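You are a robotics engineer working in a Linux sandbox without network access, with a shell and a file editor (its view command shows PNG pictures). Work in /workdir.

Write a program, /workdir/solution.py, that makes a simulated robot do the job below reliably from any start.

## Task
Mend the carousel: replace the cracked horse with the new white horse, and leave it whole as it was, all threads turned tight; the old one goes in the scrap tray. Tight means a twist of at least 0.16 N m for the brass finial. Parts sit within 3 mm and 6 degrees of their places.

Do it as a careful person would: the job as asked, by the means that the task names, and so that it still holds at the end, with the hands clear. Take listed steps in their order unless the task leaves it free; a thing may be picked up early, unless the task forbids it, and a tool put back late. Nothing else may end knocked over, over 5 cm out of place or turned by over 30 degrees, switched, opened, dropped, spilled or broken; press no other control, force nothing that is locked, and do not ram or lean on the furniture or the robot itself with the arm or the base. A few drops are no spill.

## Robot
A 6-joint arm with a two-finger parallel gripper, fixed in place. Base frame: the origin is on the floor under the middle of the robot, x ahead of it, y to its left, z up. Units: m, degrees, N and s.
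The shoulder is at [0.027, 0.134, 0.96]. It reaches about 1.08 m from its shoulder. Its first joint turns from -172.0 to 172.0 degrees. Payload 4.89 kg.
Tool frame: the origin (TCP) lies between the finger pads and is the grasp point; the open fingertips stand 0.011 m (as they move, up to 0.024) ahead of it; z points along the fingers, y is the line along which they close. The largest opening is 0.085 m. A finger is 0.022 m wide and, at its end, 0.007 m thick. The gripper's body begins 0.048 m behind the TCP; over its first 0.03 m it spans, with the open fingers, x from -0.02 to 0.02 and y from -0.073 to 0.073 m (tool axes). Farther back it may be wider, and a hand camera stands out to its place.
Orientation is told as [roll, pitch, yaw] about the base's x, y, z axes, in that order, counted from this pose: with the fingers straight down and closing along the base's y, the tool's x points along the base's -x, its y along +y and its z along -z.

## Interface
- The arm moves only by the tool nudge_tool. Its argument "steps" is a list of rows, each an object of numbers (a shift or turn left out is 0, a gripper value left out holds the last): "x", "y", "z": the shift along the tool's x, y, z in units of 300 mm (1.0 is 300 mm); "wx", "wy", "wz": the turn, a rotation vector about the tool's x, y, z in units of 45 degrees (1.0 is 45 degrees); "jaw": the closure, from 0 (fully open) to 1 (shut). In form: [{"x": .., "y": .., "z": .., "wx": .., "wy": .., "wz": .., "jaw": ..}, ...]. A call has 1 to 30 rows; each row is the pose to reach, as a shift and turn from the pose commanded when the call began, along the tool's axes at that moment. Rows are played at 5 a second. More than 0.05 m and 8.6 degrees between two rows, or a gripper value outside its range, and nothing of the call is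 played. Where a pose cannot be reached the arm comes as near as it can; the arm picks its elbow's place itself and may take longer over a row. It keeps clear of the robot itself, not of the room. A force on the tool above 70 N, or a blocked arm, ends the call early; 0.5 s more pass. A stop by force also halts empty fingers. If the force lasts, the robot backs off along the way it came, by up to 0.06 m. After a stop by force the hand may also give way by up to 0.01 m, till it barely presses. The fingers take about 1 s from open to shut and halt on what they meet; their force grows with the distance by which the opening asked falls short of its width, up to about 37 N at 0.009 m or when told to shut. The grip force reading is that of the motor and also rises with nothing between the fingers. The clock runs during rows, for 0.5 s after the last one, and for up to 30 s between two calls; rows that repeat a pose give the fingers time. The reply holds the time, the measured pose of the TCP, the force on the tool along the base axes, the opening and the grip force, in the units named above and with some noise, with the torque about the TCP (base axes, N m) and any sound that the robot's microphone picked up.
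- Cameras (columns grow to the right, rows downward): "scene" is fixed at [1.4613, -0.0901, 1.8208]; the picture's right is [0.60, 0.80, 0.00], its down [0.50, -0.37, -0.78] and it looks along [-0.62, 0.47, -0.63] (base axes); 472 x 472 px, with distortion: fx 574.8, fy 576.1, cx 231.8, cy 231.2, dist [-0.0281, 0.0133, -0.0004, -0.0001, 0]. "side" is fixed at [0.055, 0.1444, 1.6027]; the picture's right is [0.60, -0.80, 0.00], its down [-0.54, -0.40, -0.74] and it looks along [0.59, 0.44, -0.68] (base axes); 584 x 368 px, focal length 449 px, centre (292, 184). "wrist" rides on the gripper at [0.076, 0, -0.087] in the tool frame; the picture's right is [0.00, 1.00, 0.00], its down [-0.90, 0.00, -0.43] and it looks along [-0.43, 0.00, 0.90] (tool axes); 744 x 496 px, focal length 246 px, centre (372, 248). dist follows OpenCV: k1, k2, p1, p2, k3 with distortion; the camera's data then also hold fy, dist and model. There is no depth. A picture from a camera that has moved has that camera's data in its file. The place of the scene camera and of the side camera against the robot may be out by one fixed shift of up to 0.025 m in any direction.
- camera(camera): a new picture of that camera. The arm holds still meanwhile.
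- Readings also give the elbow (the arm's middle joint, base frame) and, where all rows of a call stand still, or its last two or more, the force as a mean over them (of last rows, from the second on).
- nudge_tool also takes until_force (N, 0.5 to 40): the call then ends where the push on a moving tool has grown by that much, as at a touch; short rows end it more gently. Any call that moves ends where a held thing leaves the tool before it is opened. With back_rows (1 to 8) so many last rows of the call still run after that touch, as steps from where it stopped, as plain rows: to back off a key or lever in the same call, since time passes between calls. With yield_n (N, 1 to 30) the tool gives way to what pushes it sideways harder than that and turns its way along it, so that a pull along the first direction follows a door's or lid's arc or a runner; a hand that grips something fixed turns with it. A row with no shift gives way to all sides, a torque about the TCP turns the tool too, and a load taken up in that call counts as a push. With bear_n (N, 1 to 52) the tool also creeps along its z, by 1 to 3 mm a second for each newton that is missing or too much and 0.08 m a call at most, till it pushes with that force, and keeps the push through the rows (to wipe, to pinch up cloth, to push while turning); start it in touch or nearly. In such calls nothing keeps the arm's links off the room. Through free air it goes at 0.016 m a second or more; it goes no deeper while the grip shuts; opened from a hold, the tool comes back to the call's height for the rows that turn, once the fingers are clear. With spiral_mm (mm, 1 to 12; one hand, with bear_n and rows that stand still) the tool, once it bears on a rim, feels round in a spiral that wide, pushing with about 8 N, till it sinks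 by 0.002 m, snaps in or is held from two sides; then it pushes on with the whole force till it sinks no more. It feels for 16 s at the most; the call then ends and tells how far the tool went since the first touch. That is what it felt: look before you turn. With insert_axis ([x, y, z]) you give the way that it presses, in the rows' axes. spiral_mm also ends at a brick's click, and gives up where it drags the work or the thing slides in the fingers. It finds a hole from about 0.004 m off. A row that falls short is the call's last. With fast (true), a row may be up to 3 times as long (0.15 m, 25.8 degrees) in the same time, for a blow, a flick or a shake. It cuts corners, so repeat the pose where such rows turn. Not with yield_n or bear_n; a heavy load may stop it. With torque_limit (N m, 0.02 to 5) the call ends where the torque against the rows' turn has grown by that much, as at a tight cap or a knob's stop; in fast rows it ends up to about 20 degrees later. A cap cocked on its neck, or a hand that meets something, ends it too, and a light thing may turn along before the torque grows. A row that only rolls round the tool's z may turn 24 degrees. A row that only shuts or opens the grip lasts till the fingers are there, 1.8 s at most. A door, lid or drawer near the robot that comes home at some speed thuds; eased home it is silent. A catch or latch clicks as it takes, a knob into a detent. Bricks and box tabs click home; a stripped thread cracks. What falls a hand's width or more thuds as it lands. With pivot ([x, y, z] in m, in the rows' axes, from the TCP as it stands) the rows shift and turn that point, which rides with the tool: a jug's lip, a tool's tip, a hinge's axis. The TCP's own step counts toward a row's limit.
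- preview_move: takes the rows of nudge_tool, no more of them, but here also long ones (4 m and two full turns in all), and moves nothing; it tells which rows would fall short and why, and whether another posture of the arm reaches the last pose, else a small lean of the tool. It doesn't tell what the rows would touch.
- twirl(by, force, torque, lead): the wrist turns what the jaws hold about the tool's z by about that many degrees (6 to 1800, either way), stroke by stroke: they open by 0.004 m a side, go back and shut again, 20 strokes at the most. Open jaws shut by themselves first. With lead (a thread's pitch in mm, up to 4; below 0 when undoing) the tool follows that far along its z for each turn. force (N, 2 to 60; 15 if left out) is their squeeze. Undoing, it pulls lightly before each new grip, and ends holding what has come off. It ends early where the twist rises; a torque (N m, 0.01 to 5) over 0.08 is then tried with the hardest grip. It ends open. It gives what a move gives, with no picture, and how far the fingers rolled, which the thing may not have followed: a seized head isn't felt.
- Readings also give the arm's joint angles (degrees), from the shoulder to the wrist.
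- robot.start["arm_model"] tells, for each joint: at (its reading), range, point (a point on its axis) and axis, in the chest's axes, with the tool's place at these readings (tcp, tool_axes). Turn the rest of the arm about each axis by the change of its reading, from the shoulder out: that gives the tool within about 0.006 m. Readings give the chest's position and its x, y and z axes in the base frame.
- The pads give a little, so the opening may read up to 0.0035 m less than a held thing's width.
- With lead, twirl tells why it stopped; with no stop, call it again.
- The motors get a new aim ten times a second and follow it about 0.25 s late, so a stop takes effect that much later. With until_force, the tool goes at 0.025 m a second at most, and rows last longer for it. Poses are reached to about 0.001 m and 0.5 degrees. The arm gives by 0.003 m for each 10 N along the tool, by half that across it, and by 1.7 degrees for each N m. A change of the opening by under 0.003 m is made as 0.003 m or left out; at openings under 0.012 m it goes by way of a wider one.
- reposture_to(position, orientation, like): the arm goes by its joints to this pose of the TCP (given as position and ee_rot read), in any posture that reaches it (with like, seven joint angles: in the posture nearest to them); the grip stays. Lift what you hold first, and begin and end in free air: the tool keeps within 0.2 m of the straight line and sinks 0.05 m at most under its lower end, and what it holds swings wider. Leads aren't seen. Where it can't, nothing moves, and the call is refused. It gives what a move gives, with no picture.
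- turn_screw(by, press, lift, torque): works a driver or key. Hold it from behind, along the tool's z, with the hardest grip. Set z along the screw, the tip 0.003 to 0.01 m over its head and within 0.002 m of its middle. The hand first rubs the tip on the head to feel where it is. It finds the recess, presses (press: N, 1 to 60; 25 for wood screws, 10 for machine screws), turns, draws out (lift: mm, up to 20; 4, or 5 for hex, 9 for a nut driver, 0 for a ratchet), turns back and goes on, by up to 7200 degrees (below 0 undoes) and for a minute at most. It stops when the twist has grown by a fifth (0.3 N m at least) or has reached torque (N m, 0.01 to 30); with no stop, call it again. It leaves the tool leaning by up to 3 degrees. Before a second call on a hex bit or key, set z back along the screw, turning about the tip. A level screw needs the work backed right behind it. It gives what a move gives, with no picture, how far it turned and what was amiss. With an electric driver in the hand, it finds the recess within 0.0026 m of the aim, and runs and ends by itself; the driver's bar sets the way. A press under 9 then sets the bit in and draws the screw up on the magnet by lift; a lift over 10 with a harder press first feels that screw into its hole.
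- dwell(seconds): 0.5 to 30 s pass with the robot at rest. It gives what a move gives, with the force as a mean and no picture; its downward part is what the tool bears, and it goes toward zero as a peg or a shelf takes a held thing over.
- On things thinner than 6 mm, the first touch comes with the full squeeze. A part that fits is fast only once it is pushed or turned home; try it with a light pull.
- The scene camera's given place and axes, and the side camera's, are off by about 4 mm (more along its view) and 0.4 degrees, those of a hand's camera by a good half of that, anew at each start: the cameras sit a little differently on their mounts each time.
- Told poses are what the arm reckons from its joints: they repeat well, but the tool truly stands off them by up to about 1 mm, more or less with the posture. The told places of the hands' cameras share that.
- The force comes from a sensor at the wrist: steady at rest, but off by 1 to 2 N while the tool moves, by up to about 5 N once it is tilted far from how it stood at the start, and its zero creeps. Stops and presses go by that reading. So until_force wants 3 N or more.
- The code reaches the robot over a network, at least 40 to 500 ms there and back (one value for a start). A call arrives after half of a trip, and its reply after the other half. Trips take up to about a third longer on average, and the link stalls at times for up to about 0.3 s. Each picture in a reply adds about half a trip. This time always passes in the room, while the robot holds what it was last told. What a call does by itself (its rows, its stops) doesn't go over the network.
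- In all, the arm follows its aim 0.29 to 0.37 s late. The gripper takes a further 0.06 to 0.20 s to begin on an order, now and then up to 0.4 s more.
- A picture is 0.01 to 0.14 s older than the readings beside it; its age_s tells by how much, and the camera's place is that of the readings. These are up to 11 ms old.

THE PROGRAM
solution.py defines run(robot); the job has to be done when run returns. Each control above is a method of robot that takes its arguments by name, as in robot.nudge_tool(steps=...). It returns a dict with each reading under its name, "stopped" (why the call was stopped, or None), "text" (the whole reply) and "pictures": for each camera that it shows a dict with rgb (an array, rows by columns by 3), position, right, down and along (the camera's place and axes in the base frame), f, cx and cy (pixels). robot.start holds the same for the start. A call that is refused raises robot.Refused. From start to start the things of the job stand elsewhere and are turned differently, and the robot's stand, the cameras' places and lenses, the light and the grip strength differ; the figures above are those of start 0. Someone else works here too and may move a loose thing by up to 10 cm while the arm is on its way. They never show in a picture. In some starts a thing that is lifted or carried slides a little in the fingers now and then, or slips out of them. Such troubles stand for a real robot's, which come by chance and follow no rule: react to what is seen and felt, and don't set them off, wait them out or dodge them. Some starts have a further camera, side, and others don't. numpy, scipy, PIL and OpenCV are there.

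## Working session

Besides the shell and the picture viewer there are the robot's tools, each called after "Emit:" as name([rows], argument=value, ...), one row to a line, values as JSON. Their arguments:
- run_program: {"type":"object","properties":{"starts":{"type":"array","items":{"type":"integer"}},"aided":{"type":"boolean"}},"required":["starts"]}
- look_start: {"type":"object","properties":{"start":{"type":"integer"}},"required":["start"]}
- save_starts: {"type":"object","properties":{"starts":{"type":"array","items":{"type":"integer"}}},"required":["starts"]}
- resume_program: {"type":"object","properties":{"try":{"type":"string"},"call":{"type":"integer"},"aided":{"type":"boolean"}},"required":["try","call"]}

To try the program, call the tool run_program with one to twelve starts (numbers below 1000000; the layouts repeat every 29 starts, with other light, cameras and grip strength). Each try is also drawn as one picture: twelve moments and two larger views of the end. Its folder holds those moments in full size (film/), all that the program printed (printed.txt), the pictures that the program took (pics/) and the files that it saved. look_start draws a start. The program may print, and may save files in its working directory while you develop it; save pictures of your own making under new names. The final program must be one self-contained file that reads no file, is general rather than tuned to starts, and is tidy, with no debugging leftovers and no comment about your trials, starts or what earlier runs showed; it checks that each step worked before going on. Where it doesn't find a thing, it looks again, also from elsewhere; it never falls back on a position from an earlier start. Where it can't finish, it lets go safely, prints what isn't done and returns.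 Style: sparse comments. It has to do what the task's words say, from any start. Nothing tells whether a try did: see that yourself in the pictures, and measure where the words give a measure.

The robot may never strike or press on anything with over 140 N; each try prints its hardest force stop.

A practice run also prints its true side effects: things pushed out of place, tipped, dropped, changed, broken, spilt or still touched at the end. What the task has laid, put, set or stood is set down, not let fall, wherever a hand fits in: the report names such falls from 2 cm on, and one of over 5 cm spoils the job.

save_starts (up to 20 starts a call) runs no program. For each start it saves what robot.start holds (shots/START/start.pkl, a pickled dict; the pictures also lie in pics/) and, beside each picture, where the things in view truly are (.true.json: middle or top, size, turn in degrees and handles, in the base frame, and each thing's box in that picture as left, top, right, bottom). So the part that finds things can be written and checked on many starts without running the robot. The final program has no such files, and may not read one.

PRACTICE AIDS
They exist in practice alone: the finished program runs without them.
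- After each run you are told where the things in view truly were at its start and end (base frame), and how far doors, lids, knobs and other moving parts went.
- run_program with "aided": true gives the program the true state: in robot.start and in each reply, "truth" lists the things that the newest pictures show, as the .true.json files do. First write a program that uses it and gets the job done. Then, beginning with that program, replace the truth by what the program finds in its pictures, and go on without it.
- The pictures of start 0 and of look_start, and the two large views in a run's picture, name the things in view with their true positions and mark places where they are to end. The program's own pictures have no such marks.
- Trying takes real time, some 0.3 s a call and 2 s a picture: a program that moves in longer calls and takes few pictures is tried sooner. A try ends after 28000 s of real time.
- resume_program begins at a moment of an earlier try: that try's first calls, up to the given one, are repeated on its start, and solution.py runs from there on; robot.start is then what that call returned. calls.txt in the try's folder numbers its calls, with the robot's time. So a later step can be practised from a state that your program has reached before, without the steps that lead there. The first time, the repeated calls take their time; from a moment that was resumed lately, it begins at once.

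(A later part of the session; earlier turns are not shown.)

```bash
cd /workdir && cat src/p5_job.py
```

```text
# ---------------------------------------------------------------- handling the parts

CRUISE, CARRY = 1.06, TABLE + 0.064
FINIAL_TCP, HUB_PINCH, POLE_PINCH = 0.0259, 0.0425, 0.093
SWINGS = np.array(sorted(range(-180, 180, 20), key=abs))
NUDGES = 0.0013 * np.vstack([np.zeros((2, 3)), heading(np.array([0, 180, 90, 270])),
                             1.6 * heading(np.array([45, 225, 135, 315]))])


def finial_grip(point, yaw):
    return hand(point + FINIAL_TCP * EZ, yaw)


def hub_grip(point, yaw):
    return backed(hand(point + HUB_PINCH * EZ, yaw, 15), fingertips(HUB_WIDTH))


def pole_grip(horse, swing, tilt):
    return backed(hand(horse(POLE_PINCH * EZ), horse.yaw + 90 + swing, tilt), 0.015)


def low_grips(pinch, yaw, width, floor):
    """Grips with the fingertips on a point just above the floor, closing across that bearing."""
    for side, tilt in ((0, -40), (0, -55), (180, 30), (0, -20), (180, 0), (0, 0), (0, 30), (180, -20), (180, -40)):
        tool = backed(hand(pinch, yaw + side, tilt), fingertips(width) - 0.011)
        yield raised(tool, max(floor + 0.002 - tip_height(tool, width), 0))


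def rests(part, point, attitudes, yaw):
    """Poses of the part at rest on the point: each of the attitudes, turned ever farther from the yaw."""
    return [part.resting(point, turned(EZ, yaw + swing) @ R) for R in attitudes for swing in SWINGS]


class Bench:
    """The arm, the things on the sideboard, and ways to find, take and place them."""

    def __init__(self, robot):
        self.arm = Arm(robot)
        self.base = Part('carousel', base_model, base_guesses, 90)
        self.block = Part('block', block_model, block_guesses, 90)
        self.tray = Part('tray', tray_model, tray_guesses, 90, 0.45)
        self.canopy = Loose('canopy', canopy_model, HUB_WIDTH, CANOPY_BALLS, None, 0.02,
                            guesses=canopy_guesses, period=60)
        self.finial = Loose('finial', finial_model, FINIAL_WIDTH, FINIAL_BALLS, FINIAL_MARKS, FINIAL_GRIP / 2,
                            doubt=0.0025, guesses=finial_guesses, period=0.01, least=0.45)
        self.old, self.new = (Loose(name, horse_model, POLE_WIDTH, HORSE_BALLS, HORSE_MARKS, 0.06)
                              for name in ('cracked horse', 'new horse'))
        self.centre = self.room = self.socket = self.held = self.grasp = None
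        self.tried = []

    # ---- what stands where

    def shapes(self, *without):
        """A cloud of points for each of the carousel's upper parts, wherever it is."""
        clouds = {'column': np.vstack([disc(self.centre, 0.019, z) for z in (DECK, 0.145)]),
                  'rod': np.vstack([disc(self.centre, 0.004, z) for z in (0.145, ROD_TOP)]),
                  self.new: np.vstack([disc(self.block.pose.p, 0.03, z) for z in (0.03, 0.107)])}
        if self.socket is None:
            clouds['horses'] = np.vstack([disc(self.centre, 0.06, z) for z in (DECK, 0.142)])
        else:
            clouds.update({k: shell(socket_pose(self.base.pose, self.socket + k), HORSE_BALLS) for k in (1, 2, 3)})
        clouds.update({part: shell(part.pose, part.balls)
                       for part in (self.canopy, self.finial, self.old, self.new) if part.pose})
        return [cloud for part, cloud in clouds.items() if part not in (self.held, *without)]

    def obstacles(self, *without):
        flats = [slab(part.pose, *size) for part, size in ((self.tray, (TRAY_HALF, TRAY_TOP, TRAY_FLOOR)),
                                                           (self.block, (BLOCK_HALF, BLOCK_TOP, BLOCK_TOP)))
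                 if part not in without]
        return np.vstack([self.room.obstacles(), disc(self.centre, CANOPY_RADIUS, DECK), *flats,
                          *self.shapes(*without)])

    def floor(self, point):
        """The height at which a thing would lie there."""
        for part, half, height in ((self.tray, TRAY_HALF, TRAY_FLOOR), (self.block, BLOCK_HALF, BLOCK_TOP)):
            if np.abs(part.pose.inv()(point)[:2]).max() < half:
                return TABLE + height
        return TABLE + DECK * (gap(point, self.centre) < CANOPY_RADIUS)

    def parking(self, part, radius, grip, taken=np.zeros((0, 3))):
        """The best free spot for a part: roomy, near the carousel and well back from the front edge."""
        obstacles, room = self.obstacles(part), self.room
        free = room.free(np.vstack([obstacles, taken]))[::3, ::3] - radius
        costs = 0.04 * room.chart.distance(self.centre) + 0.1 * np.maximum(room.front + 0.2 - room.depth, 0)
        best, spot = -1.0, None
        for xy, margin, cost in zip(room.chart.xy[::3, ::3][free > 0], free[free > 0], costs[::3, ::3][free > 0]):
            point = at_height(xy, TABLE)
            for swing in (0, 30, -30):
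                if min(0.025, margin) - cost > best:
                    tool = grip(point, outward(point) + swing)
                    space = min(0.025, margin, ease(tool, obstacles, part.width + 0.016))
                    if space > 0.002 and space - cost > best:
                        best, spot = space - cost, (point, outward(point) + swing)
        if spot is None:
            raise Trouble(f'there is no room for the {part.name}')
        return spot

    # ---- getting about and looking

    def travel(self, target, opening=None, height=CRUISE):
        arm, way = self.arm, []
        if gap(arm.tool.p, target.p) > 0.02 or not close(Pose(target.p, arm.tool.R), target, 1.0, 45):
            for end in (arm.tool, target):
                if end.p[2] < height - 0.003:
                    way += [eased(Pose(at_height(end.p, height), end.R))] * 2
        arm.go(*way, target, opening=opening)

    def carry(self, target):
        """Takes the held part to the tool pose, no higher than what stands on the way calls for."""
        arm, part = self.arm, self.held
        load = np.c_[self.grasp(part.balls[:, :3]), part.balls[:, 3]]
        balls, obstacles = np.vstack([hand_balls(part.width), load]), self.obstacles()
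        way = [arm.aim] + [from_state(state) for state in waypoints([arm.aim, target], 0.025, 15)]
        heights = []
        for tool in way:
            bottom = (tool(load[:, :3])[:, 2] - load[:, 3]).min() - TABLE
            near = obstacles[np.linalg.norm(obstacles[:, None, :2] - tool(balls[::3, :3])[:, :2], axis=2).min(1) < 0.12]
            for lift in np.linspace(0.02, ROD_TOP + 0.007, 24) - bottom:
                if clearance(raised(tool, lift), near, balls) > 0.012:
                    break
            heights.append(tool.p[2] + lift)
        heights = np.array([max(heights[max(k - 1, 0):k + 2]) for k in range(len(way))])
        heights = np.minimum(np.maximum.accumulate(heights), np.maximum.accumulate(heights[::-1])[::-1])
        heights[0], heights[-1] = max(heights[0], way[0].p[2]), max(heights[-1], way[-1].p[2])
        arm.go(*(Pose(at_height(tool.p, z), tool.R) for tool, z in zip(way, heights)), way[-1], pace=0.03)

    def look(self):
        view = self.arm.look()
        if self.held:
            self.check_grip()
            self.held.pose = self.held.in_hand(view, self.arm.tool @ self.grasp)
            self.grasp = self.arm.tool.inv() @ self.held.pose
        return view

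    def overviews(self):
        away = outward(self.centre)
        for back, side, z in ((0.12, 0, 1.17), (0.12, 0.18, 1.17), (0.14, -0.18, 1.17), (0.22, 0, 1.26)):
            point = self.centre - back * heading(away) + side * heading(away + 90)
            yield eased(hand(at_height(point, z), outward(point) + 20))

    def search(self, part):
        for stance in self.overviews():
            self.travel(stance, None if self.held else FULL_OPENING)
            view = self.arm.look()
            if part.spot(view, self.centre):
                return view
        raise Lost(f'the {part.name} is not found')

    def sight(self, part, stance, opening=None, height=CRUISE):
        """Goes to the stance that belongs to the part's place, until the part is seen to be there."""
        for _ in range(5):
            before = part.pose
            self.travel(stance(), opening, height)
            view = self.look()
            if not part.spot(view):
                self.search(part)
            elif gap(part.pose.p, before.p) < 0.008 and abs(wrap(part.pose.yaw - before.yaw)) < 10:
                return view
        raise Trouble(f'the {part.name} does not stay put')

    def close_ups(self, part, point):
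        """Pictures of the point from three sides, with the other parts blanked out."""
        obstacles, chosen, views = self.obstacles(part), [], []

        def blocked(stance):
            sightline = np.linspace(stance(CAMERA_AT), point + 0.015 * EZ, 20)[:-2]
            return clearance(Pose(point), obstacles, balls_at(sightline - point, 0.006)) < 0

        stances = [backed(hand(point, outward(point) + swing, tilt), distance)
                   for distance in (0.11, 0.19, 0.28) for tilt in (10, 30, -10) for swing in SWINGS[:-3]]
        for stance in sorted((tool for tool in stances if ease(tool, obstacles, 0.045) > 0.012), key=blocked):
            side = unit(stance(CAMERA_AT) - point)
            if len(chosen) < 3 and all(side @ unit(other(CAMERA_AT) - point) < 0.88 for other in chosen):
                chosen.append(stance)
        for stance in sorted(chosen, key=lambda tool: abs(to_state(tool)[5] - to_state(self.arm.tool)[5])):
            self.travel(stance, 0.045)
            views.append(self.look())
            for cloud in self.shapes(part):
                views[-1].hide(cloud)
        return views

    def locate(self, part):
        """Finds a part wherever and however it has come to rest."""
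        along, back = heading(self.room.facing + 90), heading(self.room.facing)
        middle = self.centre + ((self.room.front + self.room.back) / 2 - self.centre @ back) * back
        places = [part.pose(part.middle)] + [middle + side * along + depth * back for side, depth in (
            (0.16, 0.1), (0.12, -0.12), (-0.16, -0.08), (-0.1, 0.14), (0.4, 0.08), (0.4, -0.12), (-0.4, -0.12))]
        visited = []
        while places and len(visited) < 14:
            visited.append(at_height(places.pop(0), TABLE + 0.01))
            views = self.close_ups(part, visited[-1])
            found = [pose for pose in (part.sightings(views, visited[-1], self.room) if views else ())
                     if pose.support > 0.25 and pose.lean < 150]
            if found and found[0].support > 0.4 and gap(found[0](part.middle), visited[-1]) < 0.04:
                part.pose = found[0]
                return
            hints = [pose(part.middle) for pose in found]
            places[:0] = [hint for hint in hints if min(gap(hint, place) for place in visited) > 0.02][:1]
        raise Lost(f'the {part.name} is not found')

    # ---- holding

    def check_grip(self):
        if self.arm.width < 0.4 * self.held.width:
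            part, self.held = self.held, None
            part.pose = self.arm.tool @ self.grasp
            if part is not self.canopy:
                part.pose = upright(at_height(part.pose(part.middle), TABLE))
            raise Trouble(f'the {part.name} is not in the fingers')

    def grip(self, part, tool, exact=True):
        arm = self.arm
        arm.settle(backed(tool, 0.02))
        if arm.touch(tool, 4.0, 0.005):
            arm.go(backed(tool, 0.03))
            raise Trouble(f'the fingers met something on their way to the {part.name}')
        arm.settle(tool)
        arm.jaws(0.0)
        self.held, self.grasp = part, arm.tool.inv() @ part.pose
        self.grasp.p[1] *= part is not self.finial
        self.check_grip()
        if exact and abs(arm.width - part.width) > 0.0028:
            self.release()
            raise Trouble(f'the {part.name} is not gripped properly')

    def release(self):
        arm, part = self.arm, self.held
        part.pose, self.held = arm.tool @ self.grasp, None
        arm.jaws(part.width + 0.016)
        arm.go(eased(backed(arm.tool, 0.03)), pace=0.015)

    def tool_for(self, place):
        return place @ self.grasp.inv()

    def pick_up(self, part, holds, goals, past=()):
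        """Lifts a fallen part in a way that suits one of the goals. holds: heights on its axis, angles askew."""
        others, there = self.obstacles(part), self.obstacles(part, *past)
        own, opening = shell(part.pose, part.balls), part.width + 0.014
        for least, (height, askew) in product((0.001, -0.006), holds):
            pinch = part.pose(height * EZ)
            here = np.vstack([others, own[np.linalg.norm(own - pinch, axis=1) > 0.028]])
            grips = [tool for tool in low_grips(pinch, part.pose.course + askew, part.width, self.floor(pinch))
                     if min(ease(backed(tool, by), here, opening) for by in (0, 0.03)) > least
                     and not any(close(tool, other, 0.004, 10) for other in self.tried)]
            for goal, tool in product(goals, grips):
                if ease(goal @ part.pose.inv() @ tool, there, opening) > 0.005:
                    self.tried.append(tool)
                    self.travel(backed(tool, 0.03), opening)
                    self.grip(part, tool, exact=False)
                    self.arm.go(raised(self.arm.tool, 0.012), pace=0.006)
                    return
        raise Lost(f'the {part.name} lies where the fingers cannot get at it')

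    def reachable(self, goals, past=()):
        obstacles = self.obstacles(*past)
        for goal in goals:
            if ease(self.tool_for(goal), obstacles, self.held.width + 0.012) > 0.001:
                return goal
        raise Trouble(f'there is no way to set the {self.held.name} down')

    def lay(self, goal):
        """Sets the held part down; the fingertips stay off the floor."""
        arm = self.arm
        self.carry(self.tool_for(raised(goal, 0.025)))
        self.look()
        tool = self.tool_for(goal)
        leeway = tip_height(tool, self.held.width + 0.016) - self.floor(tool.p) - 0.002
        arm.go(raised(tool, 0.014), pace=0.02)
        if not arm.touch(raised(tool, -min(leeway, 0.014))) and leeway > 0.014 and goal.lean < 45:
            raise Trouble(f'the {self.held.name} found nothing to rest on')
        self.check_grip()
        self.release()

    def seat(self, place, depth, holder):
        """Lowers the held part by depth into place(), feeling round where it lands on the rim."""
        arm, part = self.arm, self.held
        for nudge in NUDGES:
            arm.settle(raised(self.tool_for(Pose(place().p + nudge, place().R)), depth + 0.003))
            rest = arm.feel()
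            for _ in range(4):
                arm.touch(raised(self.tool_for(Pose(place().p + nudge, place().R)), -0.004))
                push = at_height(arm.feel() - rest, 0)
                self.check_grip()
                if (arm.tool @ self.grasp).p[2] > place().p[2] + 0.0015:
                    self.look()
                left = (arm.tool @ self.grasp).p[2] - place().p[2]
                if left < (0.0015 if depth < 0.02 else 0.003):
                    return
                if left > depth - 0.003:
                    break
                nudge = nudge + 0.0005 * unit(push)
                arm.go(raised(self.tool_for(Pose(place().p + nudge, place().R)), left + 0.001), pace=0.005)
            arm.go(raised(arm.aim, depth + 0.005 - left), pace=0.01)
            holder.spot(self.look())
        raise Trouble(f'the {part.name} does not go in')
```

```bash
cd /workdir && cat src/p6_steps.py
```

```text
# ---------------------------------------------------------------- the job

STROKE, TIGHT, ATTEMPTS = 236.0, 0.22, 5
STROKE_RISE = PITCH * STROKE / 360
KNURL_HOLDS = [(FINIAL_GRIP / 2, askew) for askew in (0, 25, -25, 55, -55, 90)]
POLE_HOLDS = ((0.088, 0), (0.003, 0), (0.088, 25), (0.088, -25))


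class Job(Bench):
    def __init__(self, robot):
        super().__init__(robot)
        self.rise, self.threaded = 0.0, True
        self.finial_stands = self.pulled = self.scrapped = False
        self.sweep = self.canopy_yaw = None

    def survey(self):
        """Finds everything, and calibrates the hand camera on the canopy."""
        arm, canopy = self.arm, self.canopy
        chart = Chart((0, 0), 1.0, 0.006)
        maps = [np.abs(stripe_map(chart, View(picture), TABLE + CANOPY_SEAT)).astype(np.float32)
                for picture in arm.robot.start['pictures'].values()]
        for cell in chart.peaks(sum(cv2.dilate(m, np.ones((9, 9))) + 0.3 * m for m in maps), 0.2, 0.0):
            self.centre = at_height(chart.xy[cell], TABLE)
            with suppress(Trouble):
                first = self.search(canopy)
                break
        else:
            raise Trouble('the carousel is not found')
        gains = CREAM / np.median(first.colours(canopy.pose(CREAM_STRIPES))[0], 0)
        first.rgb *= gains
        arm.balance *= gains
        facing, start = Room([first], canopy.pose.p).facing, canopy.pose
        views = [self.sight(canopy, lambda: hand(canopy.pose.p + 0.1 * EZ - 0.08 * heading(facing), facing, 25), 0.045)]
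        high = min(facing + STROKE / 2, joints(finial_grip(canopy.pose.p, facing))[1] + ROLL_LIMIT - 8)
        self.sweep = high - STROKE, high
        for yaw in np.linspace(high, high - STROKE, 3):
            views.append(self.sight(canopy, lambda: self.over_finial(yaw)))
        if gap(start.p, canopy.pose.p) > 0.008:
            raise Trouble('the carousel has been moved')
        guess = upright(at_height(canopy.pose.p, TABLE + CANOPY_SEAT), canopy.pose.yaw)
        canopy.pose = fit(canopy_model, [first] + views, guess, (0.005, 0.005, 0.001, 0, 3), (6, 4, 3, 2, 2, 2),
                          np.r_[[0.003] * 3, np.radians([0.4] * 3)])
        self.centre = at_height(canopy.pose.p, TABLE)
        self.room = Room(views[1:], self.centre)
        for part in (self.tray, self.block):
            if not any(part.spot(view, self.centre) for view in [first] + views):
                self.search(part)
        for point, radius in ((self.centre, 0.13), (self.tray.pose.p, 0.15), (self.block.pose.p, 0.1)):
            self.room.explain(point, radius)

    # ---- the finial

    def over_finial(self, yaw):
        return finial_grip(self.canopy.pose((0, 0, HUB_TOP + 0.03)), yaw)

    def grip_on_rod(self, yaw):
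        """Grips the finial if it is seen on the rod, and tells whether it was."""
        view = self.sight(self.canopy, lambda: self.over_finial(yaw), 0.045)
        self.centre = at_height(self.canopy.pose.p, TABLE)
        self.tray.spot(view)
        self.block.spot(view)
        pose = upright(self.canopy.pose((0, 0, HUB_TOP + self.rise)))
        if not self.threaded and gold(view.colours(pose(FINIAL_MARKS[GOLD]))[0]).mean() < 0.55:
            return False
        self.finial.pose = pose
        self.grip(self.finial, finial_grip(pose.p, yaw))
        return True

    def regrip(self, yaw, opening):
        """Opens, goes round to that yaw on the carousel's axis, and closes to the opening."""
        arm = self.arm
        arm.jaws(FINIAL_WIDTH + 0.009)
        arm.roll(to_state(arm.aim)[5] - yaw)
        self.finial.pose = upright(self.canopy.pose((0, 0, HUB_TOP + self.rise)))
        arm.settle(finial_grip(self.finial.pose.p, yaw))
        arm.jaws(opening)
        self.grasp = arm.tool.inv() @ self.finial.pose
        self.grasp.p[1] = 0
        self.check_grip()

    def pull_test(self):
        """Tells whether the thread holds the finial."""
        arm = self.arm
        rest = arm.feel()
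        arm.play([np.array([0, 0, -0.002, 0, 0, 0])] * 2)
        pull = rest[2] - arm.feel()[2]
        self.check_grip()
        arm.play([np.array([0, 0, 0.002, 0, 0, 0])] * 2)
        return pull > 1.3

    def finial_spot(self):
        canopy = self.canopy
        on_column = canopy.pose.p[2] > TABLE + 0.05 and not self.pulled
        kept = self.parking(canopy, CANOPY_RADIUS + 0.006, hub_grip)[0] if on_column else self.centre
        return self.parking(self.finial, 0.03, finial_grip, disc(kept, CANOPY_RADIUS, 0))

    def stand_finial(self):
        """Sees to it that the finial stands free on the sideboard; gives the yaw to take it with."""
        finial = self.finial
        for _ in range(6):
            if not self.held:
                self.locate(finial)
                obstacles, pose = self.obstacles(finial), finial.pose
                finial.pose = Pose(pose.p, turned(EZ, pose.course) @ leaning(pose.lean * (pose.lean > 15)))
                for yaw in outward(pose.p) + np.array([0, 30, -30]):
                    if pose.lean < 15 and pose.p[2] < TABLE + 0.0025 \
                            and ease(finial_grip(pose.p, yaw), obstacles, 0.045) > 0.002:
                        self.finial_stands = True
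                        return yaw
            # Let go within 30 degrees of upright, the finial rights itself.
            attitudes = map(leaning, (0, 15, 30, 80, finial.pose.lean))
            goals = rests(finial, self.finial_spot()[0], attitudes, self.room.facing + 180)
            if not self.held:
                self.pick_up(finial, KNURL_HOLDS, goals)
            self.lay(self.reachable(goals))
        raise Lost('the finial does not stand up')

    def retrieve_finial(self):
        if not self.finial_stands:
            self.stand_finial()

    def unscrew(self):
        for _ in range(16):
            self.arm.roll(-STROKE, -STROKE_RISE)
            self.rise = min(self.rise + STROKE_RISE, THREAD)
            if self.rise == THREAD and not self.pull_test():
                self.threaded = False
                return
            self.regrip(self.sweep[0], 0.0)
        raise Trouble('the finial does not come off')

    def remove_finial(self):
        arm, finial = self.arm, self.finial
        point, yaw = self.finial_spot()
        if not self.held:
            if not self.grip_on_rod(self.sweep[0]):
                return
            if self.threaded:
                self.unscrew()
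            self.regrip(np.clip(yaw, *self.sweep), 0.0)
            arm.go(raised(arm.aim, 0.012), pace=0.004)
            self.look()
        self.lay(upright(point, finial.pose.yaw + yaw - to_state(arm.tool)[5]))
        self.finial_stands = finial.spot(self.look())

    def bring_finial(self):
        """Sets the finial on the tip of the rod."""
        arm, finial, canopy = self.arm, self.finial, self.canopy
        if not self.held or abs(arm.width - FINIAL_WIDTH) > 0.0028 or finial.pose.lean > 8:
            yaw = self.stand_finial()
            self.sight(finial, lambda: finial_grip(at_height(finial.pose.p, TABLE + 0.03), yaw), 0.045)
            self.grip(finial, finial_grip(finial.pose.p, yaw))
            arm.go(raised(arm.aim, 0.012), pace=0.006)
        yaw = np.clip(to_state(arm.tool)[5], *self.sweep)
        for _ in range(3):
            before = canopy.pose
            self.carry(finial_grip(at_height(canopy.pose.p, TABLE + ROD_TOP + 0.012), yaw))
            if not canopy.spot(self.look()):
                raise Trouble('the canopy is not seen')
            self.centre = at_height(canopy.pose.p, TABLE)
            if gap(before.p, canopy.pose.p) < 0.008:
                break
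        turn = finial.pose.yaw
        self.seat(lambda: upright(canopy.pose((0, 0, ROD_TOP - CANOPY_SEAT - FINIAL_LEAD_IN)), turn),
                  FINIAL_LEAD_IN, canopy)

    def start_thread(self):
        for _ in range(3):
            self.regrip(self.sweep[1], 0.0)
            self.arm.roll(STROKE, step=12.0, bear_n=4.0)
            if self.pull_test():
                self.rise, self.threaded = THREAD - STROKE_RISE, True
                return
        self.arm.go(raised(self.arm.aim, 0.012), pace=0.004)
        raise Trouble('the thread does not catch')

    def screw_on(self):
        arm = self.arm
        near_rod = self.threaded or gap(self.finial.pose.p, self.centre) < 0.03
        if self.held or not near_rod or not self.grip_on_rod(self.room.facing):
            self.bring_finial()
        if not self.threaded:
            self.start_thread()
        for _ in range(16):
            self.regrip(self.sweep[1], FINIAL_WIDTH - 0.0035)
            slow = self.rise < STROKE_RISE + 0.7 * PITCH
            stopped = arm.roll(STROKE, min(STROKE_RISE, self.rise), 9.0 if slow else 24.0, torque_limit=0.08)
            self.rise = max(self.rise - STROKE_RISE, 0.0)
            if stopped and slow:
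                break
        self.rise = 0.0
        self.regrip(self.room.facing, 0.0)
        if not any('torque asked' in arm.twirl(by=180, torque=TIGHT, lead=1.0) for _ in range(3)):
            raise Trouble('the finial does not get tight')
        self.release()

    # ---- the canopy

    def take_canopy(self):
        canopy = self.canopy

        def grip():
            grips = [hub_grip(canopy.pose.p, outward(canopy.pose.p) + swing) for swing in (0, 30, -30, 60, -60)]
            obstacles = self.obstacles(canopy, 'rod')
            return max(grips, key=lambda tool: min(ease(tool, obstacles, 0.045), 0.005))

        view = self.search(canopy)
        self.tray.spot(view)
        self.block.spot(view)
        self.sight(canopy, lambda: backed(grip(), 0.035), 0.045)
        on_column = canopy.pose.p[2] > TABLE + 0.05
        if on_column:
            self.centre, self.canopy_yaw = at_height(canopy.pose.p, TABLE), self.canopy_yaw or canopy.pose.yaw
        self.grip(canopy, grip())
        self.arm.go(raised(self.arm.aim, ROD_TOP - CANOPY_SEAT + 0.008 if on_column else 0.02), pace=0.01)

    def remove_canopy(self):
        canopy = self.canopy
        point, yaw = self.parking(canopy, CANOPY_RADIUS + 0.006, hub_grip)
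        if not self.held:
            self.take_canopy()
        self.look()
        self.lay(upright(point, canopy.pose.yaw + yaw - to_state(self.arm.tool)[5]))
        if not canopy.spot(self.look()):
            raise Trouble('the canopy does not stand on the sideboard')

    def close_canopy(self):
        arm, canopy = self.arm, self.canopy
        if not self.held:
            self.take_canopy()
        self.look()
        turn = canopy.pose.yaw - to_state(arm.tool)[5] + outward(self.centre)
        turn += wrap(self.canopy_yaw - turn, 60)

        def place():
            return upright(self.base.pose(CANOPY_SEAT * EZ), turn)

        self.carry(self.tool_for(raised(place(), ROD_TOP - CANOPY_SEAT + 0.01)))
        self.look()
        self.seat(place, ROD_TOP - CANOPY_SEAT - CANOPY_BORE, self.base)
        self.release()
        if not canopy.spot(self.look()) or np.linalg.norm(canopy.pose.p - place().p) > 0.003:
            raise Trouble('the canopy does not sit on its column')

    # ---- the horses

    def place(self):
        return socket_pose(self.base.pose, self.socket)

    def find_cracked(self):
        base, facing = self.base, self.room.facing
        for swing in (0, 50, -50):
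            self.travel(hand(at_height(self.centre - 0.07 * heading(facing + swing), 1.04), facing + swing, 20), 0.02)
            view = self.look()
            if not base.spot(view, self.centre):
                view = self.search(base)
            self.centre = at_height(base.pose.p, TABLE)
            tans = [tanness(view, socket_pose(base.pose, k)) for k in range(4)]
            if max(tans) > 0.3:
                self.socket = int(np.argmax(tans))
                self.old.pose = self.place()
                return
        raise Trouble('no horse looks cracked')

    def in_socket(self, horse):
        """Looks at the socket from close by, and tells whether that horse stands in it."""
        view = self.sight(self.base, lambda: backed(pole_grip(self.place(), 0, 35), 0.035), 0.02)
        self.centre = at_height(self.base.pose.p, TABLE)
        found = horse.match(view, self.place(), 1.5)
        tan = tanness(view, self.place()) * (1 if horse is self.old else -1)
        if found and tan > 0.2 and horse_likeness(view, found) > 0.5 and close(found, self.place(), 0.003, 8):
            horse.pose = found
            return True
        return False

    def gate(self, towards):
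        """A pose beside the socket by which a horse gets in or out without passing over the others."""
        steps = ((0.07, -0.01), (-0.07, -0.01), (0.045, -0.035), (-0.045, -0.035), (0, -0.05))
        return min((self.place() @ upright((x, y, CARRY - TABLE - DECK)) for x, y in steps),
                   key=lambda pose: gap(pose.p, towards))

    def horse_rests(self, horse, point, yaw):
        """On its side if the hand allows; else so that it topples onto its side, or as it is."""
        attitudes = [leaning(lean, side * roll) for lean, roll in ((90, 90), (78, 90), (90, 50), (90, 130))
                     for side in (1, -1)]
        return rests(horse, point, attitudes + [turned(EZ, -horse.pose.course) @ horse.pose.R], yaw)

    def beds(self):
        old = self.old
        yaw = old.pose.course if old.pose.lean > 45 else to_state(self.arm.tool)[5]
        return self.horse_rests(old, self.tray.pose(TRAY_FLOOR * EZ), yaw)

    def take_old(self):
        """Takes the cracked horse from its socket, or from wherever it has fallen."""
        arm, old = self.arm, self.old
        if gap(old.pose.p, self.place().p) < 0.03 and self.in_socket(old):
            self.grip(old, pole_grip(old.pose, 0, 35))
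            self.pulled = True
            arm.go(raised(arm.aim, CARRY - old.pose.p[2]), pace=0.006)
            self.look()
            arm.go(self.tool_for(self.gate(self.tray.pose.p)), pace=0.03)
        elif self.pulled:
            self.scrapped = False
            self.locate(old)
            self.scrapped = self.in_tray(old.pose)
            self.pick_up(old, POLE_HOLDS, self.beds(), [self.tray])
        else:
            raise Trouble('the cracked horse is not seen in its socket')

    def scrap_old(self):
        old, tray = self.old, self.tray
        if not self.held:
            self.take_old()
        for _ in range(4):
            before, carried = tray.pose, self.arm.tool @ self.grasp
            self.carry(self.tool_for(old.resting(at_height(tray.pose.p, TABLE + TRAY_TOP + 0.013), carried.R)))
            if not tray.spot(self.look()):
                self.search(tray)
            elif gap(before.p, tray.pose.p) < 0.01:
                break
        self.lay(self.reachable(self.beds(), [tray]))
        self.locate(old)
        self.scrapped = self.in_tray(old.pose)
        if not self.scrapped:
            raise Trouble('the cracked horse does not lie in the tray')

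    def in_tray(self, horse):
        ends = self.tray.pose.inv()(horse([(0, 0, 0), (0, 0, POLE_TOP)]))
        return np.abs(ends[:, :2]).max() < TRAY_HALF and ends[:, 2].max() < TRAY_TOP

    def take_new(self):
        """Takes the new horse off its block. Tells whether it stood there."""
        arm, new, block = self.arm, self.new, self.block

        def aloof():
            away = outward(block.pose.p)
            return eased(hand(at_height(block.pose.p - 0.06 * heading(away), 1.02), away + 20, 15))

        view = self.sight(block, aloof, 0.02)
        stand = max((upright(BLOCK_SEAT * EZ, 90 * k) for k in range(4)),
                    key=lambda pose: horse_likeness(view, block.pose @ pose))
        if horse_likeness(view, block.pose @ stand) < 0.5:
            return False
        obstacles = self.obstacles(new)

        def margin(choice):
            here, there = (pole_grip(pose, *choice) for pose in (block.pose @ stand, self.place()))
            return min(0.012, ease(here, obstacles, 0.02), spare(there), spare(raised(there, 0.03)))

        choice = max(((swing, tilt) for tilt in (25, 35, 10) for swing in (0, -15, 15, -30, 30, -45, 45)), key=margin)
        view = self.sight(block, lambda: backed(pole_grip(block.pose @ stand, *choice), 0.035), height=0.99)
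        found = new.match(view, block.pose @ stand, 1.5)
        if not found:
            return False
        new.pose = found
        self.grip(new, pole_grip(new.pose, *choice))
        arm.go(raised(arm.aim, 0.02), pace=0.006)
        return True

    def stand_new(self):
        """Puts the new horse back on its block after a fall, or else where it can be gripped for that."""
        new, block = self.new, self.block
        if not self.held:
            new.pose = new.pose or block.pose
            self.locate(new)
        yaws = sorted(block.pose.yaw + 90 * np.arange(4), key=lambda yaw: abs(wrap(yaw + 90 - outward(block.pose.p))))
        goals = [upright(block.pose(BLOCK_SEAT * EZ), yaw) for yaw in yaws]
        with suppress(Trouble):
            goals += self.horse_rests(new, self.parking(new, 0.06, finial_grip)[0], self.room.facing + 180)
        if not self.held:
            self.pick_up(new, POLE_HOLDS, goals)
        goal = self.reachable(goals)
        if goal.lean > 1:
            self.lay(goal)
            return
        stand = block.pose.inv() @ goal
        self.carry(self.tool_for(raised(goal, 0.03)))
        block.spot(self.look())
        self.seat(lambda: block.pose @ stand, PEG, block)
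        self.release()

    def fit_new(self):
        arm, new, base = self.arm, self.new, self.base
        for _ in range(6):
            if self.held and self.fit_to_seat() or not self.held and self.take_new():
                break
            if not self.held and new.pose and gap(new.pose.p, self.place().p) < 0.03 and self.in_socket(new):
                return
            self.stand_new()
        else:
            raise Trouble('the new horse cannot be taken')
        base.spot(self.look())
        for _ in range(3):
            self.centre = at_height(base.pose.p, TABLE)
            self.carry(self.tool_for(self.gate(new.pose.p)))
            if not base.spot(self.look()):
                self.search(base)
            elif gap(self.centre, base.pose.p) < 0.008:
                break
        arm.go(self.tool_for(raised(self.place(), CARRY - TABLE - DECK)), pace=0.02)
        base.spot(self.look())
        self.seat(self.place, PEG, base)
        self.release()
        if not self.in_socket(new):
            raise Trouble('the new horse does not sit in its socket')

    def fit_to_seat(self):
        """Tells whether the horse is held so that the hand stays outside the carousel."""
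        return ease(self.tool_for(self.place()), self.obstacles('column', 'rod'), 0.02) > 0.003 \
            and self.grasp.inv().R[1, 2] > 0.1

    # ---- when a step has failed

    def recover(self):
        """Gets the hand into free air; it keeps what it holds, unless the thread holds that too."""
        arm = self.arm
        arm.feel(2.0)
        with suppress(Trouble):
            if self.held is self.finial and self.threaded:
                self.release()
            elif self.held:
                self.look()
        if not self.held:
            arm.jaws(max(arm.width, 0.02) + 0.004 * (arm.width < 0.04))
        arm.go(eased(raised(arm.aim, 0.02)), pace=0.01)

    def finish(self):
        """Puts down what is still held, and takes the hand away."""
        part = self.held
        with suppress(Trouble):
            if part:
                point = self.parking(part, 0.08 if part is self.canopy else 0.055, finial_grip)[0]
                self.lay(self.reachable(self.horse_rests(part, point, self.room.facing) if part in (self.old, self.new)
                                        else rests(part, point, map(leaning, (0, 30, 80)), part.pose.yaw)))
        with suppress(Trouble):
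            if self.centre is not None:
                self.travel(next(self.overviews()))


def run(robot):
    job = Job(robot)
    steps = [(job.survey, 'find the parts'), (job.remove_finial, 'take the finial off'),
             (job.retrieve_finial, 'stand the finial up'), (job.remove_canopy, 'take the canopy off'),
             (job.find_cracked, 'find the cracked horse'), (job.retrieve_finial, 'stand the finial up'),
             (job.scrap_old, 'lay the cracked horse in the tray'), (job.fit_new, 'fit the new horse'),
             (job.close_canopy, 'put the canopy back'), (job.screw_on, 'screw the finial tight')]
    failures = 0
    while steps and failures < ATTEMPTS:
        step, task = steps[0]
        try:
            step()
            steps, failures = steps[1:], 0
        except (Trouble, robot.Refused) as trouble:
            failures += 1
            print(f'Could not {task}: {trouble}.')
            with suppress(Trouble, robot.Refused):
                job.recover()
            if isinstance(trouble, Lost) and step in (job.retrieve_finial, job.scrap_old) and not job.held:
                steps, failures = steps[1:], 0
    with suppress(robot.Refused):
        job.finish()
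    undone = [task for step, task in steps if step not in (job.retrieve_finial, job.scrap_old)]
    undone[:0] = ['lay the cracked horse in the tray'] * (not job.scrapped)
    print('Not done: ' + '; '.join(undone) + '.' if undone else 'The carousel is mended.')
```

```bash
cd /workdir && cat dev/hook.py dev/inject.py dev/ev.sh dev/lib.py dev/data.py; sed -n 55,105p src/p2_parts.py
```

```text
# ======== dev hook
import pickle as _pickle, sys as _sys, time as _time
def _ps(p): return '%s yaw %.1f lean %.1f sup %.2f' % (np.round(p.p * 1000, 1), p.yaw, p.lean, getattr(p, 'support', -1))
_n = [0]; _truth = [None]; _calls = [0]
def _who():
    f = _sys._getframe(2); out = []
    while f:
        if f.f_code.co_name not in ('run', '<module>', '<lambda>', '<listcomp>', '<genexpr>') and not f.f_code.co_name.startswith('_') and f.f_globals is globals(): out.append(f.f_code.co_name)
        f = f.f_back
    return '.'.join(n for n in out[::-1] if n not in ('follow', 'play', 'note'))
_note = Arm.note
def _note2(self, reply, aim=None):
    _note(self, reply, aim)
    r = reply
    if 'pictures' not in r or not r['pictures']:
        extra = [l for l in r['text'].split('\n') if not any(l.startswith(k) for k in ('time', 'position', 'ee_rot', 'force', 'mean force', 'torque', 'width', 'grasp_force', 'joint', 'elbow', 'chest', 'stopped'))]
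        print('  #%d %.1f %s %s %s F%s T%.2f w%.4f g%.0f q6 %.0f %s %s' % (_calls[0], r['time'], _who(), r['position'], r['ee_rot'], r.get('mean force', r['force']), r['torque'][2], r['width'], r['grasp_force'], r['joint angles'][-1], (r['stopped'] or '').split(';')[0].replace('the force on the tool changed by as much as was asked', 'TOUCH'), extra or ''))
    _calls[0] += 1
Arm.note = _note2
_look = Arm.look
def _look2(self):
    if not hasattr(self, '_cam'):
        self._cam = self.robot.camera
        def cam(**k):
            r = self._cam(**k); _calls[0] += 1; _truth[0] = r.get('truth'); return r
        self.robot.camera = cam
    v = _look(self); r = self.reply; v.name = 'v%02d' % _n[0]; _n[0] += 1
    pic = dict(self.picture)
    _pickle.dump(dict(pic=pic, truth=_truth[0], p=self.tool.p, R=self.tool.R, width=self.width, mount=self.mount.copy(), balance=self.balance.copy(), who=_who()), open(v.name + '.pkl', 'wb'))
    print('LOOK', v.name, '#%d' % (_calls[0] - 1), r['time'], _who(), r['position'], r['ee_rot'])
    return v
Arm.look = _look2
_KEY = {'canopy': 'striped canopy', 'carousel': 'carousel base', 'finial': 'brass finial', 'block': 'wooden block', 'tray': 'scrap tray', 'cracked horse': 'cracked horse', 'new horse': 'white horse'}
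def _true(name, p):
    c = [t for t in _truth[0] or [] if t['name'] == _KEY[name]]
    if not c or p is None: return ''
    t = min(c, key=lambda t: gap(t.get('centre', t.get('top')), p.p))
    return ' TRUE %s yaw %s tilt %s z %s' % (t.get('centre', t.get('top')), t.get('yaw'), t.get('tilt'), t.get('foot_top_z'))
_spot = Part.spot
def _spot2(self, view, *a, **k):
    ok = _spot(self, view, *a, **k)
    print('SPOT', self.name, getattr(view, 'name', ''), _ps(self.pose) if ok else 'NOT FOUND', _true(self.name, self.pose)); return ok
Part.spot = _spot2
_inh = Loose.in_hand
def _inh2(self, view, guess):
    p = _inh(self, view, guess)
    print('HAND', self.name, _ps(p) if p else None, 'moved', np.round((p.p - guess.p) * 1000, 1) if p else None, _true(self.name, p or guess)); return p
Loose.in_hand = _inh2
_match = Part.match
def _match2(self, view, guess, *a, **k):
    p = _match(self, view, guess, *a, **k)
    if 'horse' in self.name and p: print('MATCH', self.name, _ps(p), 'guess', _ps(guess), _true(self.name, guess))
    return p
Part.match = _match2
_survey = Job.survey
def _survey2(self):
    _survey(self)
    print('MOUNT', np.round(self.arm.mount[:3] * 1000, 2), np.round(np.degrees(self.arm.mount[3:]), 2), _ps(self.canopy.pose), 'facing', round(self.room.facing, 1), 'front', round(self.room.front, 3), 'back', round(self.room.back, 3))
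Job.survey = _survey2
_job = [None]; _init = Job.__init__
def _init2(self, robot):
    _init(self, robot); _job[0] = self
Job.__init__ = _init2
_sightings = Loose.sightings
def _sightings2(self, views, near, room):
    r = _sightings(self, views, near, room)
    c = (0, 0, 0.015 if 'finial' in self.name else 0.0275 if 'canopy' in self.name else 0.0505)
    print('SIGHTINGS', self.name, [v.name for v in views], 'near', np.round(near * 1000), ' | '.join('%.2f %s lean %.0f course %.0f' % (p.support, np.round(p(c) * 1000), p.lean, p.course) for p in r[:2]), _true(self.name, Pose(r[0](c)) if r else Pose(near))); return r
Loose.sightings = _sightings2
_lay = Bench.lay
def _lay2(self, goal):
    print('LAY', self.held.name, _ps(goal), 'course %.0f' % goal.course); _lay(self, goal)
Bench.lay = _lay2
_run = run
def run(robot):
    t0 = _time.process_time()
    try:
        _run(robot)
    finally:
        print('CPU %.0f' % (_time.process_time() - t0)); print('-' * 900)


# ======== dev: injected drops
import random as _random
_plan = {}      # part name -> list of row counts (None = no drop), one entry per lift
_left = [None, None]
_play = Arm.play
_rng = _random.Random()
def _play2(self, moves, opening=None, **options):
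    job = _job[0]; who = _who()
    part = job.held if job else None
    free = part is not None and not (part is job.finial and job.threaded) and not any(k in who for k in ('roll', 'pull_test', 'jaws', 'regrip', 'release', 'grip.', 'touch', 'settle'))
    if part is None: _left[:] = None, None
    if free and _left[1] is not part:
        plan = _plan.get(part.name) or [None]
        _left[:] = plan.pop(0), part
    if free and _left[0] is not None:
        if _left[0] >= len(moves) - 1: _left[0] -= len(moves) - 1
        else:
            k = _left[0]; _left[0] = None
            scale = np.repeat([0.3, 45.0], 3)
            rows = [dict(zip(('x', 'y', 'z', 'wx', 'wy', 'wz'), (m / scale).tolist())) for m in moves[:k + 3]]
            for r in rows[k:]: r['jaw'] = 1 - (self.width + 0.005) / FULL_OPENING
            r = self.robot.nudge_tool(steps=rows); _calls[0] += 1
            print('INJECT', part.name, 'row', k, 'of', len(moves), who, r['position'], r['text'].count('thud'))
            r = self.robot.nudge_tool(steps=[{'jaw': 1.0}])
            r['stopped'] = 'injected: the held thing left the tool'
            self.note(r); return True
    return _play(self, moves, opening, **options)
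Arm.play = _play2
#!/bin/bash
# significant events of runs with this tag
for d in $(ls -d runs/$1_start${2:-*} | sort -t t -k3 -n); do echo "== $d $(tail -3 $d/printed.txt | head -2 | tr '\n' ' ' | cut -c1-100)"
grep -n -E "^Could not|^INJECT|^Traceback|Error|passed its limit|blocked" $d/printed.txt | grep -v "^[0-9]*:  #.*injected" | cut -c1-${W:-170} | head -${N:-12}
grep -n -m1 "hardest press" $d/printed.txt | cut -c1-220; done
import pickle, glob, json, sys, os
_src = ''.join(open(f).read() for f in sorted(glob.glob('/workdir/src/p*.py')))
exec(compile(_src, 'solution', 'exec'))
from dev.mont import mont
def ld(run, n): return pickle.load(open(f'/workdir/runs/{run}/{n}.pkl', 'rb'))
def view(run, n, mount=None):
    d = ld(run, n); v = View(d['pic'], d['width'], mount, d.get('balance', 1.0)); v.raw = d['pic']['rgb']; v.name = n; v.d = d; return v
def draw(v, model, pose, s=3, size=None, reach=2, flip=True):
    rows = model(pose.inv()(v.eye)); P, tgt, nrm, ok, vis = find_edges(v, rows, pose, reach)
    uv = v.project(P); miss = np.abs(((tgt - uv) * nrm).sum(1))
    c = (uv.min(0) + uv.max(0)) / 2; h = size / 2 if size else (uv.max(0) - uv.min(0)).max() / 2 + 10
    if not size: s = 240 / h
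    M = np.array([[s, 0, -(c[0] - h) * s], [0, s, -(c[1] - h) * s]])
    im = cv2.warpAffine(np.ascontiguousarray(v.raw[..., ::-1]), M, (int(2 * h * s),) * 2, flags=cv2.INTER_CUBIC)
    for p, o, m, vi in zip(uv, ok, miss, vis):
        q = M @ np.r_[p, 1]; cv2.circle(im, (int(q[0] * 8), int(q[1] * 8)), 12, (0, 255, 0) if o and m < 0.9 else (0, 0, 255) if vi else (255, 255, 0), -1, cv2.LINE_AA, 3)
    if flip: im = np.ascontiguousarray(im[::-1, ::-1])
    cv2.putText(im, v.name, (4, 18), 0, 0.6, (0, 255, 255), 2); return im
def ps(p): return '%s yaw %.2f lean %.2f sup %.2f' % (np.round(p.p * 1000, 2), p.yaw, p.lean, getattr(p, 'support', -1))
def views(run, mount=None):
    out = []
    for f in sorted(glob.glob(f'/workdir/runs/{run}/v*.pkl')):
        n = os.path.basename(f)[:-4]; d = ld(run, n); v = view(run, n, d['mount'] if mount is None else mount); out.append(v)
    return out
def tru(v, name):
    return [t for t in v.d['truth'] or [] if t['name'] == name]
from dev.lib import *
import re, ast
KEY = {'canopy': 'striped canopy', 'finial': 'brass finial', 'cracked horse': 'cracked horse', 'new horse': 'white horse'}
def samples(tag, part):
    out=[]
    for d in sorted(glob.glob(f'/workdir/runs/{tag}_*'),key=lambda s:int(s.split('start')[1])):
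        run=os.path.basename(d); L=open(d+'/printed.txt').read().split('\n'); cur=None; lastv=None
        for l in L:
            if l.startswith('LOOK'): lastv=l.split()[1]
            if l.startswith('RESULT '+part):
                m=re.match(r'RESULT .* last \[(.*?)\] centre \[(.*?)\] tray \[(.*?)\] (.*)',l)
                la,c,t=[np.array([float(x) for x in m.group(k).split()]) for k in (1,2,3)]
                cur=dict(run=run,last=la,centre=c,tray=t,true=ast.literal_eval(m.group(4)),over=lastv,near=[]); out.append(cur)
            if l.startswith('DATA '+part): cur['near'].append(l.split()[-1])
    return [s for s in out if s['near']]
def V(run,n): return view(run,n,ld(run,n)['mount'])
def crop(v,p,r,size=200,img=None):
    c=v.project(np.array(p)); d=(np.array(p)-v.eye)@v.axes[2]; h=246*r/d; s=size/2/h
    M=np.array([[s,0,-(c[0]-h)*s],[0,s,-(c[1]-h)*s]])
    im=cv2.warpAffine(np.ascontiguousarray((v.raw if img is None else img)[...,::-1]),M,(size,size),flags=cv2.INTER_CUBIC)[::-1,::-1].copy()
    return im
if __name__=='__main__':
    part=sys.argv[2]; r=float(sys.argv[3]); ims=[]
    for s in samples(sys.argv[1],part):
        for n in ([s['over']]+s['near']+[None]*3)[:4]:
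            im=crop(V(s['run'],n),s['true']['centre'],r,160) if n else np.zeros((160,160,3),np.uint8)
            cv2.putText(im,'%s %s t%d'%(s['run'][9:],n,s['true']['tilt']),(2,12),0,0.4,(0,255,255),1); ims.append(im)
    cv2.imwrite('dev/m1.png',mont(ims,8))
def tray_model(eye):
    return box(eye, np.zeros(3), TRAY_HALF, 0.004, TRAY_TOP, WARM, 12)


def outline(eye, limbs, channel):
    """The silhouette of tapered limbs, each given by two balls (x, y, z, radius)."""
    a, b = limbs[:, 0], limbs[:, 1]
    steps = np.linspace(0, 1, 9)[:, None, None]
    balls = (a + steps * (b - a)).reshape(-1, 4)
    middles = (a + steps[1::2] * (b - a)).reshape(-1, 4)
    flank = unit(np.cross(middles[:, :3] - eye, np.tile((b - a)[:, :3], (4, 1))))
    ends = np.unique(limbs.reshape(-1, 4), axis=0)
    u = unit(np.cross(ends[:, :3] - eye, EX + 0.01))
    v = unit(np.cross(ends[:, :3] - eye, u))
    out = np.vstack([flank, -flank] + [u * np.cos(t) + v * np.sin(t) for t in np.arange(8) * np.pi / 4])
    centres = np.vstack([middles, middles] + [ends] * 8)
    points = centres[:, :3] + centres[:, 3:] * out
    rays, sight = unit(points - eye), balls[:, :3] - eye
    passes = np.sqrt(np.maximum((sight ** 2).sum(1) - (rays @ sight.T) ** 2, 0))
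    outer = (passes > balls[:, 3] - 0.12 * MM).all(1)
    return edges(points[outer], np.cross(rays[outer], out[outer]), out[outer], channel)


def limbs_of(chains):
    return MM * np.array([pair for chain in chains for pair in zip(chain, chain[1:])])


HORSE_LIMBS = limbs_of([
    [(-13, 0, 50.9, 8.2), (0.1, 0, 50.5, 7.8), (11, 0, 51.6, 8.4)],
    [(13.5, 0, 54.8, 5.7), (19.4, 0, 67.9, 4.6)],
    [(20.3, 0, 69.9, 4.6), (28.8, 0, 63.2, 2.6)],
    [(-18.7, 0, 55, 2.2), (-26.1, 0, 52.2, 3), (-27.7, 0, 39.5, 1.3)],
    [(7.9, 0, 59.6, 2), (16.5, 0, 73, 2)],
] + [[(x, side * y, z, r) for x, y, z, r in chain] for side in (1, -1) for chain in (
    [(-14.3, 4.6, 45.8, 3.5), (-14.9, 4.5, 35.7, 2.4), (-20, 4.5, 29.9, 1.7)],
    [(12, 4.5, 46.7, 3.1), (24.3, 4.6, 43.3, 2.2), (22.8, 4.3, 35.1, 1.6)],
    [(18.3, 1.5, 73.3, 0.1), (18.5, 2.6, 77, 0.8)],
)])
HORSE_COAT = MM * np.array([(x, 0, z) for x, z in (
    (-17, 51), (-14, 53), (-14, 48), (-11, 51), (7, 49), (10, 50), (13, 49), (18, 63), (20, 67), (25, 66))])
HORSE_FLESH = np.vstack([balls[:, :3] + 0.5 * balls[:, 3:] * way for way in (EX, EY, EZ, -EX, -EY, -EZ)
                         for balls in np.linspace(HORSE_LIMBS[:4, 0], HORSE_LIMBS[:4, 1], 3)])
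HORSE_SADDLE = MM * np.array([(-3, 0, 54), (-1, 0, 53), (-4, 0, 56)])
HORSE_TAIL = MM * np.array([(-24, 0, 53), (-26, 0, 50)])


def horse_model(eye):
    return np.vstack([outline(eye, HORSE_LIMBS, ANY),
                      post(eye, (0, 0, 0), 0.0016, 0.016, 0.034, WARM, 4),
                      post(eye, (0, 0, 0), 0.0016, 0.066, 0.100, WARM, 6),
                      arc(0.0062, 0.0121, WARM, half_round(eye, False, 10, 120))])
```

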